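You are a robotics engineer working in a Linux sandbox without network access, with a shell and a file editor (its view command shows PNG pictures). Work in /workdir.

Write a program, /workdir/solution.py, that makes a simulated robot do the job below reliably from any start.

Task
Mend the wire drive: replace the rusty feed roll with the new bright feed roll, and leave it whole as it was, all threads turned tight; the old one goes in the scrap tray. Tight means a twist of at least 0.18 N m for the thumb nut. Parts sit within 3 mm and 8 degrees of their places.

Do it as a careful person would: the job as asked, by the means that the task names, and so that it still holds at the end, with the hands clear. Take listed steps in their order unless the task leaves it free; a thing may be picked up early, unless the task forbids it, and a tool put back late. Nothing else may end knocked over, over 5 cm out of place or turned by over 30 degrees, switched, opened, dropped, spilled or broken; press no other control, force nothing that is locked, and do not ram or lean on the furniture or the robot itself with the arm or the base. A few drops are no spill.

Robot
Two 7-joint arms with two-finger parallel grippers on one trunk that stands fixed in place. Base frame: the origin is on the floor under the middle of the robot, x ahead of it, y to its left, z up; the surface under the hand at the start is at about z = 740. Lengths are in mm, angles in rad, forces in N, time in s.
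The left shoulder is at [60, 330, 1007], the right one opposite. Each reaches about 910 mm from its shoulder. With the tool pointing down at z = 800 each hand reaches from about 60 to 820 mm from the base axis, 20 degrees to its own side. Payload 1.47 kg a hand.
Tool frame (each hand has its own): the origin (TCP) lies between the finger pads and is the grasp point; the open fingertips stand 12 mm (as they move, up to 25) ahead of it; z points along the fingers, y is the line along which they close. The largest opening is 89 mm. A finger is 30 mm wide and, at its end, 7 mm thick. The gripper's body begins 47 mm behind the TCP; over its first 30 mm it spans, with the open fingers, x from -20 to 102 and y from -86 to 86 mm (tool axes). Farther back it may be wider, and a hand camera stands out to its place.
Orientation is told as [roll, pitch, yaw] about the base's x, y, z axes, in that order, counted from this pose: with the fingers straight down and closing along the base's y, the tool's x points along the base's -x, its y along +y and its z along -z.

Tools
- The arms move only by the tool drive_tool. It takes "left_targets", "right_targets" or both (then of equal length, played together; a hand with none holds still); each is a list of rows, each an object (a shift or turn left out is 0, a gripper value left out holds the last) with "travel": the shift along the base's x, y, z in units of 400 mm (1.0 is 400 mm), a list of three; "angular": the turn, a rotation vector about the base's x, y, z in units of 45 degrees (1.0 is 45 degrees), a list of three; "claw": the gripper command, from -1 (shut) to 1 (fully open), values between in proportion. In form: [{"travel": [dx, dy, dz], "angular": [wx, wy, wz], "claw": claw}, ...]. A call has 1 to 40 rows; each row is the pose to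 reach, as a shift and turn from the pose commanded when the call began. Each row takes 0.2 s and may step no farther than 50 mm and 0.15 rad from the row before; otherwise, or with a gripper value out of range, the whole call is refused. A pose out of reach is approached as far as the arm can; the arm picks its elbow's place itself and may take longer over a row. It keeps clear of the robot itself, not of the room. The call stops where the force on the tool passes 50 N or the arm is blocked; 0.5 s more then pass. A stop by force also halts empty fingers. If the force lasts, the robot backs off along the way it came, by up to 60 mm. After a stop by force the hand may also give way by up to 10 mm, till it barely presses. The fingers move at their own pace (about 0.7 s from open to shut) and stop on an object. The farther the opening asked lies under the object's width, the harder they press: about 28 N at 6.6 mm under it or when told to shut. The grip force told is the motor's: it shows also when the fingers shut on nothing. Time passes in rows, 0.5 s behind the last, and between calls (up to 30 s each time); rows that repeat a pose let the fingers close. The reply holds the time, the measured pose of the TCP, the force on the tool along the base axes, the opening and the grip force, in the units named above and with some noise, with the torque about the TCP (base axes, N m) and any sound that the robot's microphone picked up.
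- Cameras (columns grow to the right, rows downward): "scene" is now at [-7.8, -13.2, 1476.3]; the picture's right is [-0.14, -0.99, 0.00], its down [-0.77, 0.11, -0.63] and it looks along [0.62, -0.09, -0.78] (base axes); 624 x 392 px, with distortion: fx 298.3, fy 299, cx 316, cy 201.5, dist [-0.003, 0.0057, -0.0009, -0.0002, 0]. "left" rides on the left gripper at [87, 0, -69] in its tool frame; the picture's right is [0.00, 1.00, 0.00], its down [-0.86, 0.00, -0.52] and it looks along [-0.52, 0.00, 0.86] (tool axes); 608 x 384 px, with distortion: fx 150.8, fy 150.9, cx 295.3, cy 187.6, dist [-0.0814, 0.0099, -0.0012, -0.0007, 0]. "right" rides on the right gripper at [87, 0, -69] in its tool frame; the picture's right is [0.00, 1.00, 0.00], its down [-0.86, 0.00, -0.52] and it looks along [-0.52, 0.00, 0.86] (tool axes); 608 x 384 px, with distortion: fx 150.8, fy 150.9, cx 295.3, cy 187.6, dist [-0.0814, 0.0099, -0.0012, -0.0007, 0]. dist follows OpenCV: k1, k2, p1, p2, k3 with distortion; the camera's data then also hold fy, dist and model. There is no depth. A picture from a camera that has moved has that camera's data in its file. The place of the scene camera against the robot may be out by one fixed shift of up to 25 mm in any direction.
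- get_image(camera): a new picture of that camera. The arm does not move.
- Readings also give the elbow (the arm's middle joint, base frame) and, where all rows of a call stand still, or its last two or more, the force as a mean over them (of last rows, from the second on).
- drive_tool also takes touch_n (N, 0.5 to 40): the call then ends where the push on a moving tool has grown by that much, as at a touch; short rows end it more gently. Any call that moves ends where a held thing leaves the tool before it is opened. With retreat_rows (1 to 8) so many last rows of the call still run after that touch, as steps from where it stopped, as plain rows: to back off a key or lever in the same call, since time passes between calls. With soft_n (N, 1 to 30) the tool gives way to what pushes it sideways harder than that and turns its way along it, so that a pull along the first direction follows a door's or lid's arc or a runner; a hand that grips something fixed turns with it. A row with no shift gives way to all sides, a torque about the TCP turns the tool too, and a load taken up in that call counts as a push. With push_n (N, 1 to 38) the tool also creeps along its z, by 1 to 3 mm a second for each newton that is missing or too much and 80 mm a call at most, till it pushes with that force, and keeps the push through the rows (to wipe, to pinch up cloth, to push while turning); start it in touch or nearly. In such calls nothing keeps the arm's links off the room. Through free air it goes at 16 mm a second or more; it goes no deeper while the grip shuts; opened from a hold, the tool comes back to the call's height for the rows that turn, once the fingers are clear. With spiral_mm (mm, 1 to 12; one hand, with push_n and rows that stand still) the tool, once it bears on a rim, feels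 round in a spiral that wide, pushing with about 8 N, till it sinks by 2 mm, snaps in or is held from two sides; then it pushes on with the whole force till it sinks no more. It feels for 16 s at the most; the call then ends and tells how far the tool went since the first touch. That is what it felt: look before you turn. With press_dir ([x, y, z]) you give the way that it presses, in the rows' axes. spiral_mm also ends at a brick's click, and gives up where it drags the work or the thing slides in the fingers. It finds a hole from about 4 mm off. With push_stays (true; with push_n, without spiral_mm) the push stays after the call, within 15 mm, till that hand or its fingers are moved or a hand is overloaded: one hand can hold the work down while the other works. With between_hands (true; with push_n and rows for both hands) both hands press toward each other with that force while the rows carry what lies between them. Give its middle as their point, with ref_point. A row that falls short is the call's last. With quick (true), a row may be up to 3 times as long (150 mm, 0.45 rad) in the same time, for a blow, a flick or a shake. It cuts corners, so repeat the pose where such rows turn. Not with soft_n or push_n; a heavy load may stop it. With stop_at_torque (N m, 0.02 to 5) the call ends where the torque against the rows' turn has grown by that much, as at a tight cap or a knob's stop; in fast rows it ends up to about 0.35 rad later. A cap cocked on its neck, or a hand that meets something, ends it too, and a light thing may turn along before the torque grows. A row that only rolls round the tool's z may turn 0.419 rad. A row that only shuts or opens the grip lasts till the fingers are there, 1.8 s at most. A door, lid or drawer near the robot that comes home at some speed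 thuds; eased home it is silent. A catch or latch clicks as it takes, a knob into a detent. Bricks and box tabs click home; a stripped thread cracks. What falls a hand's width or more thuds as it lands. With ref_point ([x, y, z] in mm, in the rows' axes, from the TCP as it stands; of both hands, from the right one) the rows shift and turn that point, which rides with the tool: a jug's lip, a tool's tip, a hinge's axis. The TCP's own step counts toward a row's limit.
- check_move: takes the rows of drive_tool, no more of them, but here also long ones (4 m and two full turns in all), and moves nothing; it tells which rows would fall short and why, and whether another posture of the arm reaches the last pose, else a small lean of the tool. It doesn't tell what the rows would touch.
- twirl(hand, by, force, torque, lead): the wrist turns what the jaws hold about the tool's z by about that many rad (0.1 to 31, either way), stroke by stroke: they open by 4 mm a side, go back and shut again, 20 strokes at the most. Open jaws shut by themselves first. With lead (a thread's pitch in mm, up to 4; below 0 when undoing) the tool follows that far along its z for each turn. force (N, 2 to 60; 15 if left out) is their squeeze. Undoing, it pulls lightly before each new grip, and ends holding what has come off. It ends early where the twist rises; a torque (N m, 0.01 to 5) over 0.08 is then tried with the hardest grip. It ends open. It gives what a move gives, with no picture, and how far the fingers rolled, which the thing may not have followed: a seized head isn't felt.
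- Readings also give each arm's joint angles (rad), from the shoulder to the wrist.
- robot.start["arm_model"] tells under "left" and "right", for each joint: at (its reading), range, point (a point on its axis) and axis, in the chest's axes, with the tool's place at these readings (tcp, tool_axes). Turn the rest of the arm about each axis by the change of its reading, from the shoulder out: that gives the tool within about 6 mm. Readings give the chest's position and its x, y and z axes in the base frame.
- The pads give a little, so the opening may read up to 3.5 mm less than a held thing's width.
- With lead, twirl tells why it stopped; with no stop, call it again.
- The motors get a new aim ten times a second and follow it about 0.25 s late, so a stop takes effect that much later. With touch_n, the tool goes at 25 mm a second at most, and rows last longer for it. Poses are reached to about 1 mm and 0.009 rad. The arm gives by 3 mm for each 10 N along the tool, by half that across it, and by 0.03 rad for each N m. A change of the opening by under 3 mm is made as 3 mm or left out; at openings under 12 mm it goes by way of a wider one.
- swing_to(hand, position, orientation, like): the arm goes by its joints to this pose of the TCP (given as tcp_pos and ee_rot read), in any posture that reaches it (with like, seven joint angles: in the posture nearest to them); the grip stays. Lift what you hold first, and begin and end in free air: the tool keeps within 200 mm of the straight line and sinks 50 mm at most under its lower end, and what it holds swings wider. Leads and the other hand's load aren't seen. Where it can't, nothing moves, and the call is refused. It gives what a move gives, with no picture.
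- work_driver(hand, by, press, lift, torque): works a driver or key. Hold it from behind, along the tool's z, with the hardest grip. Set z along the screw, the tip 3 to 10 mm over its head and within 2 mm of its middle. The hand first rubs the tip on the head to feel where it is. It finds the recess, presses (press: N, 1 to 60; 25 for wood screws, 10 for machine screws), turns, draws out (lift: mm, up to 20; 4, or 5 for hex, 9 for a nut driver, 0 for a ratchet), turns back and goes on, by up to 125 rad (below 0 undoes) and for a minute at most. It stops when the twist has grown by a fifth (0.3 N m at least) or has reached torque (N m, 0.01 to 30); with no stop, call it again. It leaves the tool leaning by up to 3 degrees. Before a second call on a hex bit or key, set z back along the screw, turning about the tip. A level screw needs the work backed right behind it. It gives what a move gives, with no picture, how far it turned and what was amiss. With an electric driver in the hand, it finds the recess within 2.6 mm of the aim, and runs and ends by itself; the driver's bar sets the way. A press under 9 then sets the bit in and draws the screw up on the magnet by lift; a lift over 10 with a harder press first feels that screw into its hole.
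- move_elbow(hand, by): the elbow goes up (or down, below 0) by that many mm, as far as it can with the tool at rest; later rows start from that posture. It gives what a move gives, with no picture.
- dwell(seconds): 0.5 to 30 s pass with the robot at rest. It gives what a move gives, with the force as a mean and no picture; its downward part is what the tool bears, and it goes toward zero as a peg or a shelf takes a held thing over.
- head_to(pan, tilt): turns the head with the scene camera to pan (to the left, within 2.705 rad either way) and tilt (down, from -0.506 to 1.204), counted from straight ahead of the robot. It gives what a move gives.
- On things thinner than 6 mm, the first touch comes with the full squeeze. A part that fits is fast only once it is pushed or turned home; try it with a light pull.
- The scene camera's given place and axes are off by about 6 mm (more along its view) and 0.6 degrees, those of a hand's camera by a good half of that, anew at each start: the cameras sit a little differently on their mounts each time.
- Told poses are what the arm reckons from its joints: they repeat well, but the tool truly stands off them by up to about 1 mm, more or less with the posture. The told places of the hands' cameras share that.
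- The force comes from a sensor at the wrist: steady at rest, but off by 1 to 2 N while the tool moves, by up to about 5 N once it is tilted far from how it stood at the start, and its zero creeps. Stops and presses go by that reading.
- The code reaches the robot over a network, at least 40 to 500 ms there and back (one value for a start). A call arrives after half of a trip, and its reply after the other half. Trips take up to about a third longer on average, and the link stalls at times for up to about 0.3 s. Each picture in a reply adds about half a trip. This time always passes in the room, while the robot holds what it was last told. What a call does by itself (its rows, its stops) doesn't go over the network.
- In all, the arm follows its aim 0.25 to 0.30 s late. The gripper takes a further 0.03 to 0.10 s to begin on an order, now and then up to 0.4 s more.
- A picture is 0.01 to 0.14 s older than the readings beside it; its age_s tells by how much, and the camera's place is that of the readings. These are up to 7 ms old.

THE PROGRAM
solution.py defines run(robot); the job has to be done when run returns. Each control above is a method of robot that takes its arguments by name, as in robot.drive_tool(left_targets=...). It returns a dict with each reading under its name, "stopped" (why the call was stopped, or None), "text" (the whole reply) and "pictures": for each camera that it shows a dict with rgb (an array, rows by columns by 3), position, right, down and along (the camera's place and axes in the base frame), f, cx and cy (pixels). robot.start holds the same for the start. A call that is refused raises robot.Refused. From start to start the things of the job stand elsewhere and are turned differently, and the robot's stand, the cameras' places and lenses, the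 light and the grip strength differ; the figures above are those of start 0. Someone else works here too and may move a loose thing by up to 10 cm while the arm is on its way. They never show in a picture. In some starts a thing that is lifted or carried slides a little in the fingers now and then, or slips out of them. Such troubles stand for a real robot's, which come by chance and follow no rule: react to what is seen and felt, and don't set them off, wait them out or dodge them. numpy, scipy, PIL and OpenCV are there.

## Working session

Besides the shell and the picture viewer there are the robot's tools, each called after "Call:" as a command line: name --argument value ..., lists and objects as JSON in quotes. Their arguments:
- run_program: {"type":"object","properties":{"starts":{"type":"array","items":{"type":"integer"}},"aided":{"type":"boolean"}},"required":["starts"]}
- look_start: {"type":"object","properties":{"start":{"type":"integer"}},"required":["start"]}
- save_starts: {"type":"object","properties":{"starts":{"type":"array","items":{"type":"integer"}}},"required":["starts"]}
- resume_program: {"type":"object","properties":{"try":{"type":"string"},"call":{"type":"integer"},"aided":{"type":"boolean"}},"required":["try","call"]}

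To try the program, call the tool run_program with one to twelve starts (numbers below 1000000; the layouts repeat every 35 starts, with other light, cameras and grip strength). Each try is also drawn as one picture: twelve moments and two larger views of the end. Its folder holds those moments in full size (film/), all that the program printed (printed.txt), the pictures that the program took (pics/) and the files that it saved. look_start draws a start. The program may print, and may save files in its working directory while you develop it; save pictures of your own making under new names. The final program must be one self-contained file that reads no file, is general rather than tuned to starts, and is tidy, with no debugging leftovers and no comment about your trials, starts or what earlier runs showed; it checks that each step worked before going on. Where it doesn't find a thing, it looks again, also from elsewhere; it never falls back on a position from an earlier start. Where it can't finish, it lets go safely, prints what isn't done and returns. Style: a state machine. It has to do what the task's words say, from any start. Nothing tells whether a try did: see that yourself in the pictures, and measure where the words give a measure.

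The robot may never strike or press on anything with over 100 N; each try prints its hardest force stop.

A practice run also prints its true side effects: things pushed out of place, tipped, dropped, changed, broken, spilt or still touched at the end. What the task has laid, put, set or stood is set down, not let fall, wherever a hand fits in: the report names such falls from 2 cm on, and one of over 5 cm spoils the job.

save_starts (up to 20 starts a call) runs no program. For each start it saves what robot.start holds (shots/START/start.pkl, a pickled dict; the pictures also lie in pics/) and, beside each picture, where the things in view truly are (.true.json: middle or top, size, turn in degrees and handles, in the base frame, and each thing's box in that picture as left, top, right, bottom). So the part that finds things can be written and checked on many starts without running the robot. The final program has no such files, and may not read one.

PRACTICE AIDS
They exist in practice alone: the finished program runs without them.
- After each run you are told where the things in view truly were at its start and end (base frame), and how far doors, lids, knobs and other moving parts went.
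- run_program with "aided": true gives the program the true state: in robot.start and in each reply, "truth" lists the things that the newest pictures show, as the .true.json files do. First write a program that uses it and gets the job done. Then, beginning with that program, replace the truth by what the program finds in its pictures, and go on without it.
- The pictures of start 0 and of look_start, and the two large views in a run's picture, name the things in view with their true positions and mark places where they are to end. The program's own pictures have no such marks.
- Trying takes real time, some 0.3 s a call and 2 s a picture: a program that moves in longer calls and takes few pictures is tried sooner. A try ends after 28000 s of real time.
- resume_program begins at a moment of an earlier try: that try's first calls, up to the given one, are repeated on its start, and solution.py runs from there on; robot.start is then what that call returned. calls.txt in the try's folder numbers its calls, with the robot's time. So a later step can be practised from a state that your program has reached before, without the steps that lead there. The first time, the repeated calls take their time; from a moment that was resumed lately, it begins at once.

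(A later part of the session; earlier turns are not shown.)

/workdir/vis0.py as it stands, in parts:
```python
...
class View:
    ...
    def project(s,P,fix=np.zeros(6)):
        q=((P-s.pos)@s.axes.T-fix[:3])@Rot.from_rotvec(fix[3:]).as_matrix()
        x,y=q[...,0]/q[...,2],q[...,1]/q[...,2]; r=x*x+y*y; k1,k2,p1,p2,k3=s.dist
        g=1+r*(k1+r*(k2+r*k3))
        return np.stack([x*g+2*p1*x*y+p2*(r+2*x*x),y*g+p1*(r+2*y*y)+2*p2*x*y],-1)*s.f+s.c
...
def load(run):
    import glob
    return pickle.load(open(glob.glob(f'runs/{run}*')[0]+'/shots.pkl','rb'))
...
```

View /workdir/v/a.png

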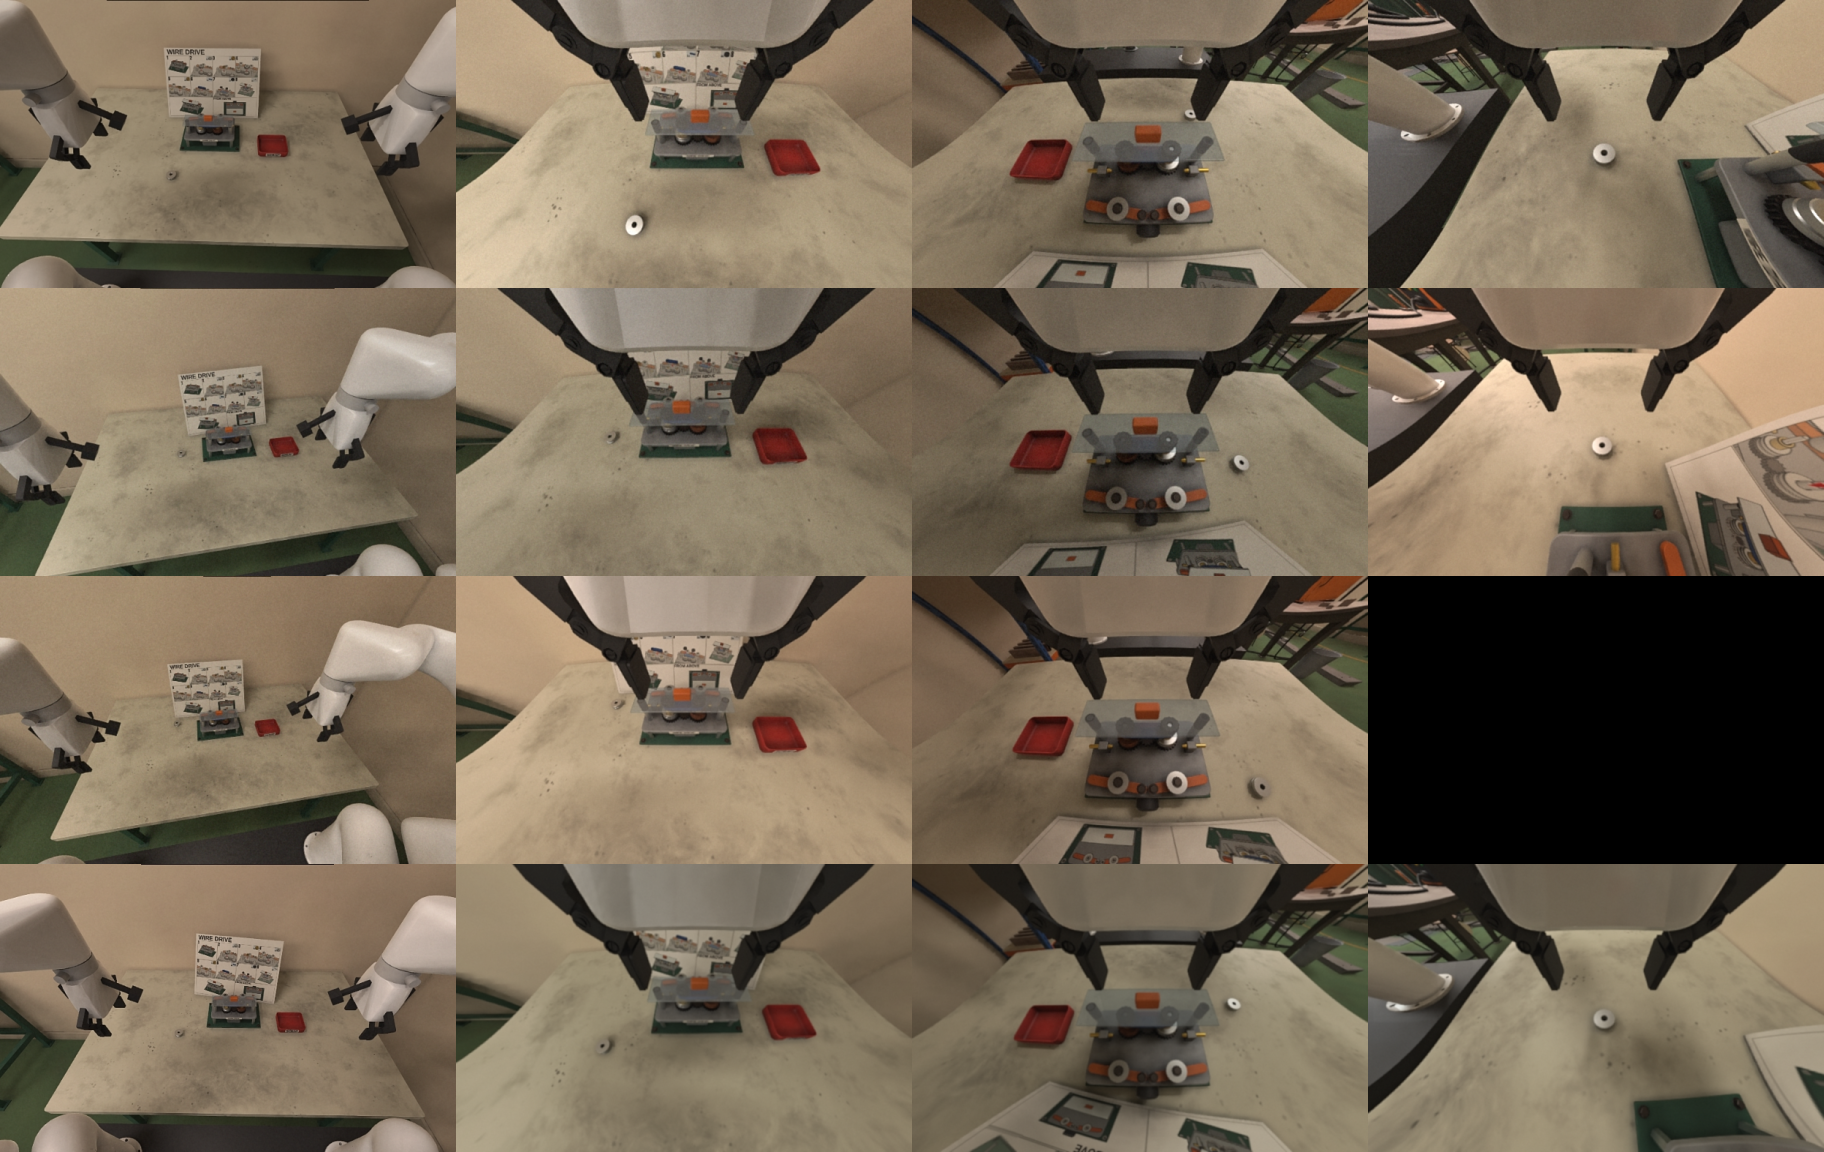

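View /workdir/v/b.png

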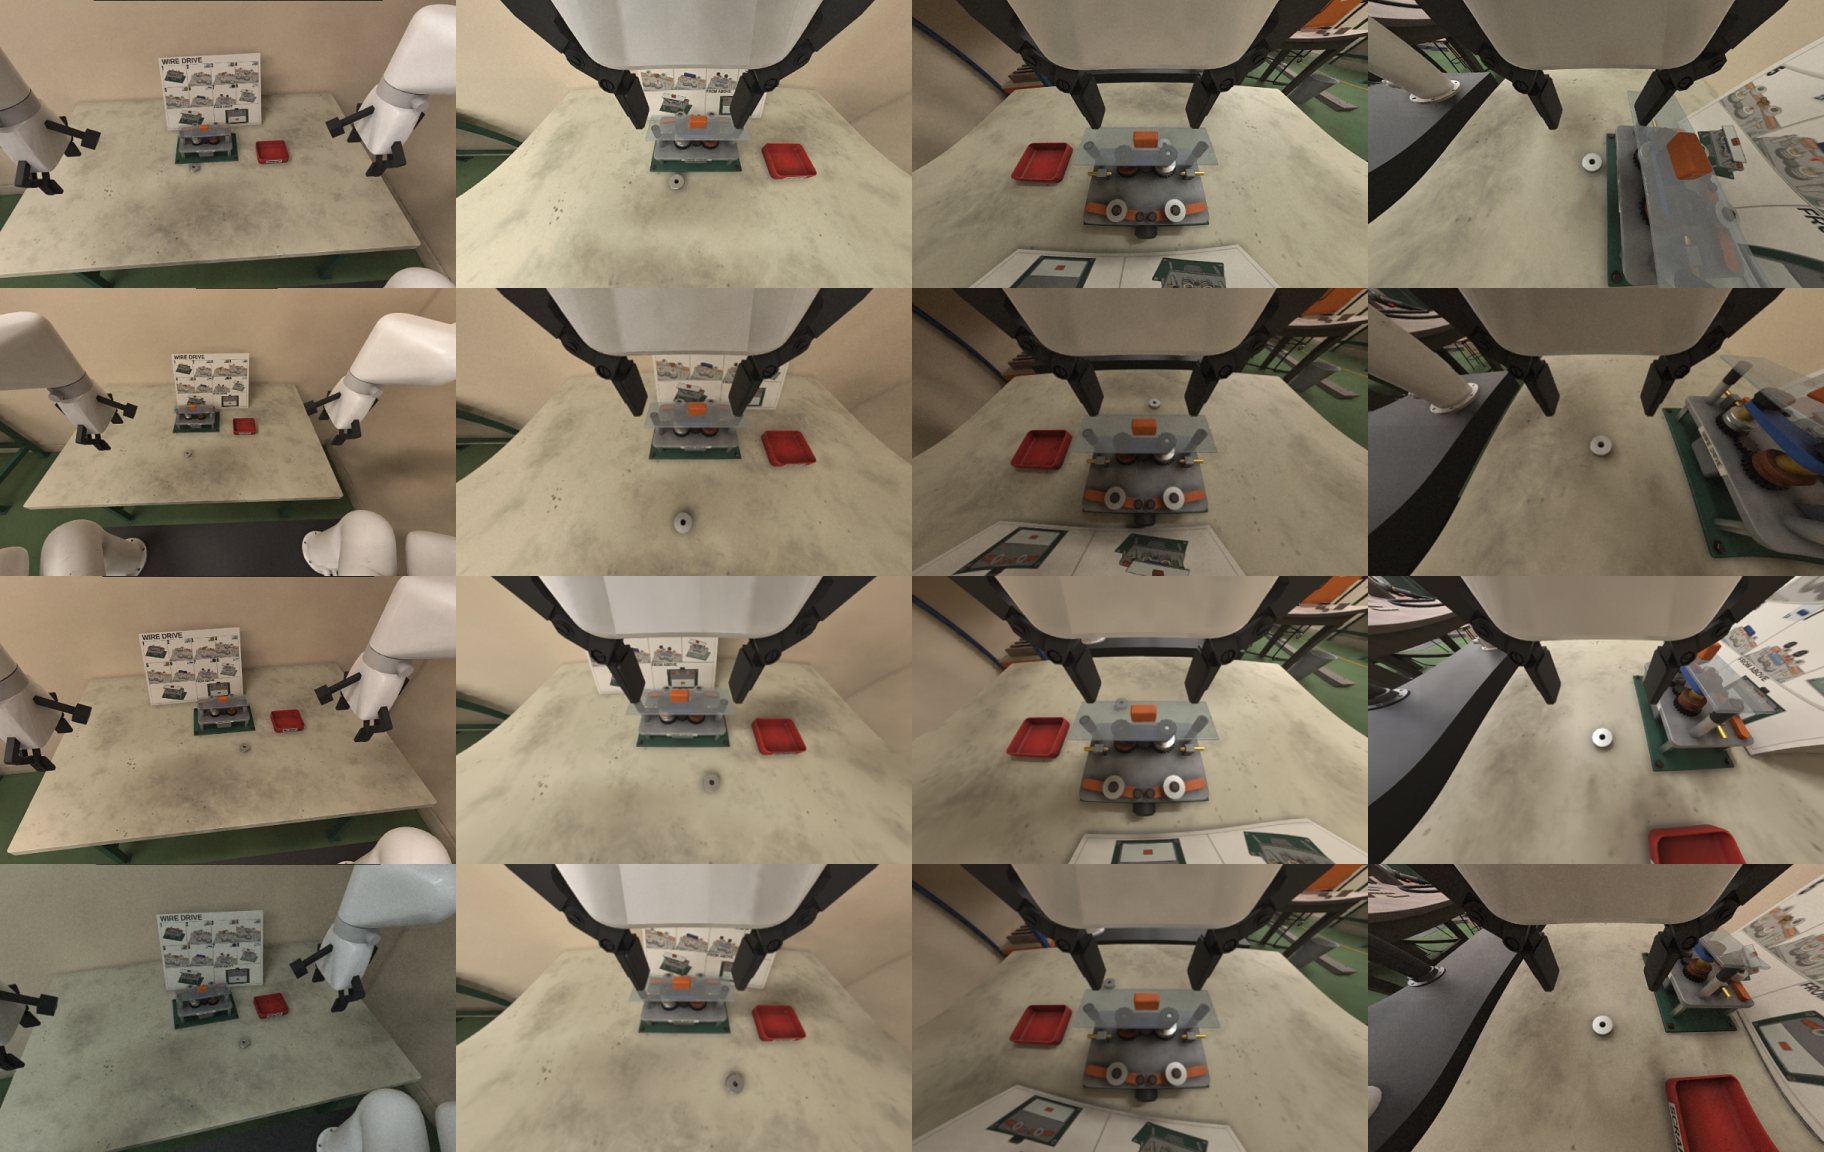

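```bash
cd /workdir && cat > t4.py <<'E'
from vis0 import *
import glob,collections
def white(v):
    X,Y=np.meshgrid(np.arange(280,760,12.),np.arange(-400,401,12.)); P=np.stack([X,Y,0*X+740],-1).reshape(-1,3)
    q=(P-v.pos)@v.axes.T; uv=v.project(P); H,W=v.rgb.shape[:2]
    ok=(q[:,2]>20)&(np.hypot(q[:,0],q[:,1])<1.6*q[:,2])&(uv[:,0]>2)&(uv[:,0]<W-2)&(uv[:,1]>2)&(uv[:,1]<(295 if W==608 else H-2))
    px=v.rgb[uv[ok,1].astype(int),uv[ok,0].astype(int)]
    px=px[px.sum(1)>np.percentile(px.sum(1),40)]
    return np.median(px,0)
st=collections.defaultdict(list)
def samp(v,w,name,P):
    P=np.array(P,float); uv=v.project(P); 
    if not(2<uv[0]<600 and 2<uv[1]<380): return
    c=cv2.getRectSubPix(v.rgb,(1,1),tuple(map(float,uv)))[0,0]/w; S=c.sum()+.1
    st[name].append([(c[0]-c[1])/S,(c[2]-c[1])/S,c.mean()])
for f in sorted(glob.glob('runs/014*/shots.pkl')):
    S=pickle.load(open(f,'rb'))
    m=np.array([o for o in S[0]['truth'] if o['name']=='axle bridge'][0]['centre'][:2])
    for s in S:
        v=View(s['pic']); w=white(v)
        if s['name'] in('first','v0'):
            for dy in(-90,-60,60,90): samp(v,w,'green',[m[0]-44,m[1]+dy,744])
            samp(v,w,'orange',[m[0]-8,m[1],888]); samp(v,w,'red',[m[0]-30,m[1]-260,746]); samp(v,w,'deck',[m[0]-36,m[1]+55,800])
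            samp(v,w,'rust',[m[0]-18,m[1]-33,818]); samp(v,w,'steel',[m[0]-18,m[1]+33,818])
            for k in range(6): samp(v,w,'table',[m[0]-100-20*k,m[1]-200+k*70,740])
        if s['name']=='v2': samp(v,w,'orange',[m[0]-8,m[1],888]); samp(v,w,'red',[m[0]-30,m[1]-260,746])
        if s['name']=='roll_low':
            r=[o for o in s['truth'] if o['name'].startswith('bright') and o['centre'][2]<760][0]['centre']
            for d in((12,0),(-12,0),(0,12),(0,-12)): samp(v,w,'roll',[r[0]+d[0],r[1]+d[1],754])
            samp(v,w,'hole',[r[0],r[1],754])
fix=np.load('fix0.npy')
for s in load('009')+load('010')+load('011'):
    v=View(s['pic']); w=white(v); pj=v.project; v.project=lambda P,pj=pj:pj(P,fix)
    for o in s['truth'] or []:
        if 'centre' in o and o['centre'][2]<770 and np.hypot(*(np.array(o['centre'][:2])-s['read']['left_tcp_pos'][:2]))<10 and s['read']['left_tcp_pos'][2]>795:
            d={'thumb nut':9,'brass spacer':8,'axle bridge':0,'rusty feed roll':12}.get(o['name'])
            if d is not None:
                for e in((1,0),(-1,0),(0,1),(0,-1)): samp(v,w,o['name'],[o['centre'][0]+d*e[0],o['centre'][1]+d*e[1],o['foot_top_z'][1]])
for k,a in st.items():
    a=np.array(a); print(k,len(a),'lo',np.percentile(a,3,0),'med',np.median(a,0),'hi',np.percentile(a,97,0))
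E
python3 t4.py
```

```text
green 64 lo [-0.134 -0.032  0.259] med [-0.111 -0.014  0.348] hi [-0.092  0.002  0.408]
orange 24 lo [ 0.188 -0.13   0.521] med [ 0.239 -0.115  0.622] hi [ 0.262 -0.071  0.702]
red 24 lo [ 0.365 -0.018  0.398] med [0.382 0.001 0.443] hi [0.41  0.007 0.466]
deck 16 lo [-0.017  0.033  0.592] med [-0.01   0.042  0.72 ] hi [-0.007  0.046  0.788]
rust 16 lo [-0.006 -0.054  0.209] med [ 0.111 -0.026  0.331] hi [0.151 0.039 0.668]
steel 16 lo [-0.026  0.013  0.369] med [-0.013  0.043  0.68 ] hi [0.002 0.05  0.951]
table 96 lo [-0.006 -0.009  0.853] med [ 0.001 -0.     0.96 ] hi [0.009 0.028 1.088]
roll 28 lo [-0.019  0.024  0.975] med [-0.014  0.035  1.175] hi [-0.007  0.046  1.523]
hole 7 lo [-0.003 -0.06   0.157] med [0.005 0.003 0.331] hi [0.038 0.018 0.451]
thumb nut 8 lo [-0.008  0.007  0.236] med [0.    0.02  0.275] hi [0.015 0.023 0.283]
axle bridge 4 lo [-0.082  0.217  0.568] med [-0.082  0.217  0.568] hi [-0.082  0.217  0.568]
brass spacer 4 lo [ 0.043 -0.147  0.598] med [ 0.053 -0.124  0.702] hi [ 0.06  -0.104  0.77 ]
rusty feed roll 4 lo [ 0.152 -0.066  0.506] med [ 0.157 -0.061  0.536] hi [ 0.161 -0.058  0.577]
```

```bash
cd /workdir && python3 - <<'E'
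from vis0 import *
import glob
for f in sorted(glob.glob('runs/014*/shots.pkl'))[:3]:
    S=pickle.load(open(f,'rb'))
    for s in S:
        for o in s['truth']:
            if o['name']=='leaflet': print(f,s['name'],o); break
        else: continue
        break
print([k for k in S[1]['read']]); print(S[1]['pic'].keys()); print(S[-3]['read']['text'][-400:])
S=pickle.load(open('runs/014_start1/shots.pkl','rb')); D={s['name']:s for s in S}
ims=[cv2.resize(np.ascontiguousarray(D[n]['pic']['rgb'][::-1,::-1,::-1][70:384,130:500]),None,fx=2.2,fy=2.2,interpolation=cv2.INTER_CUBIC) for n in('v0','v1','v3','held')]
cv2.imwrite('v/a.png',np.vstack([np.hstack(ims[:2]),np.hstack(ims[2:])]))
E
```

```text
runs/014_start1/shots.pkl first {'name': 'leaflet', 'centre': [914.0, 100.0, 873.0], 'size': [420.0, 193.0, 265.0], 'yaw': -89.0, 'tilt': 0, 'foot_top_z': [740.0, 1005.0]}
runs/014_start10/shots.pkl first {'name': 'leaflet', 'centre': [902.0, -110.0, 873.0], 'size': [420.0, 193.0, 265.0], 'yaw': -85.0, 'tilt': 0, 'foot_top_z': [740.0, 1005.0]}
runs/014_start14/shots.pkl first {'name': 'leaflet', 'centre': [902.0, -11.0, 873.0], 'size': [420.0, 193.0, 265.0], 'yaw': -91.0, 'tilt': 0, 'foot_top_z': [740.0, 1005.0]}
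['stopped', 'text', 'clock', 'left_tcp_pos', 'left_ee_rot', 'left_wrist_force', 'left_ft_torque', 'left_width', 'left_grip_force', 'left_joint angles', 'left_elbow', 'right_tcp_pos', 'right_ee_rot', 'right_wrist_force', 'right_ft_torque', 'right_width', 'right_grip_force', 'right_joint angles', 'right_elbow', "right joints allow a turn about the tool's z of", 'chest position', 'chest axes', 'head pan, tilt']
dict_keys(['position', 'right', 'down', 'along', 'f', 'cx', 'cy', 'fy', 'dist', 'model', 'age_s', 'rgb'])
.8]
right_ft_torque: [-0.01, -0.03, 0.01]
right_width: 16.0
right_grip_force: 27.9
right_joint angles: [2.997, -1.145, -1.759, 1.025, -1.108, 1.641, -0.717]
right_elbow: [336.1, -318.0, 1119.2]
right joints allow a turn about the tool's z of: [3.84, -2.269]
chest position: [-0.2, 0.2, 1006.9]
chest axes: [[1.0, 0.0, 0.0], [0.0, 1.0, 0.0], [0.0, 0.0, 1.0]]
head pan, tilt: [-0.148, 0.789]
heard: pop
```

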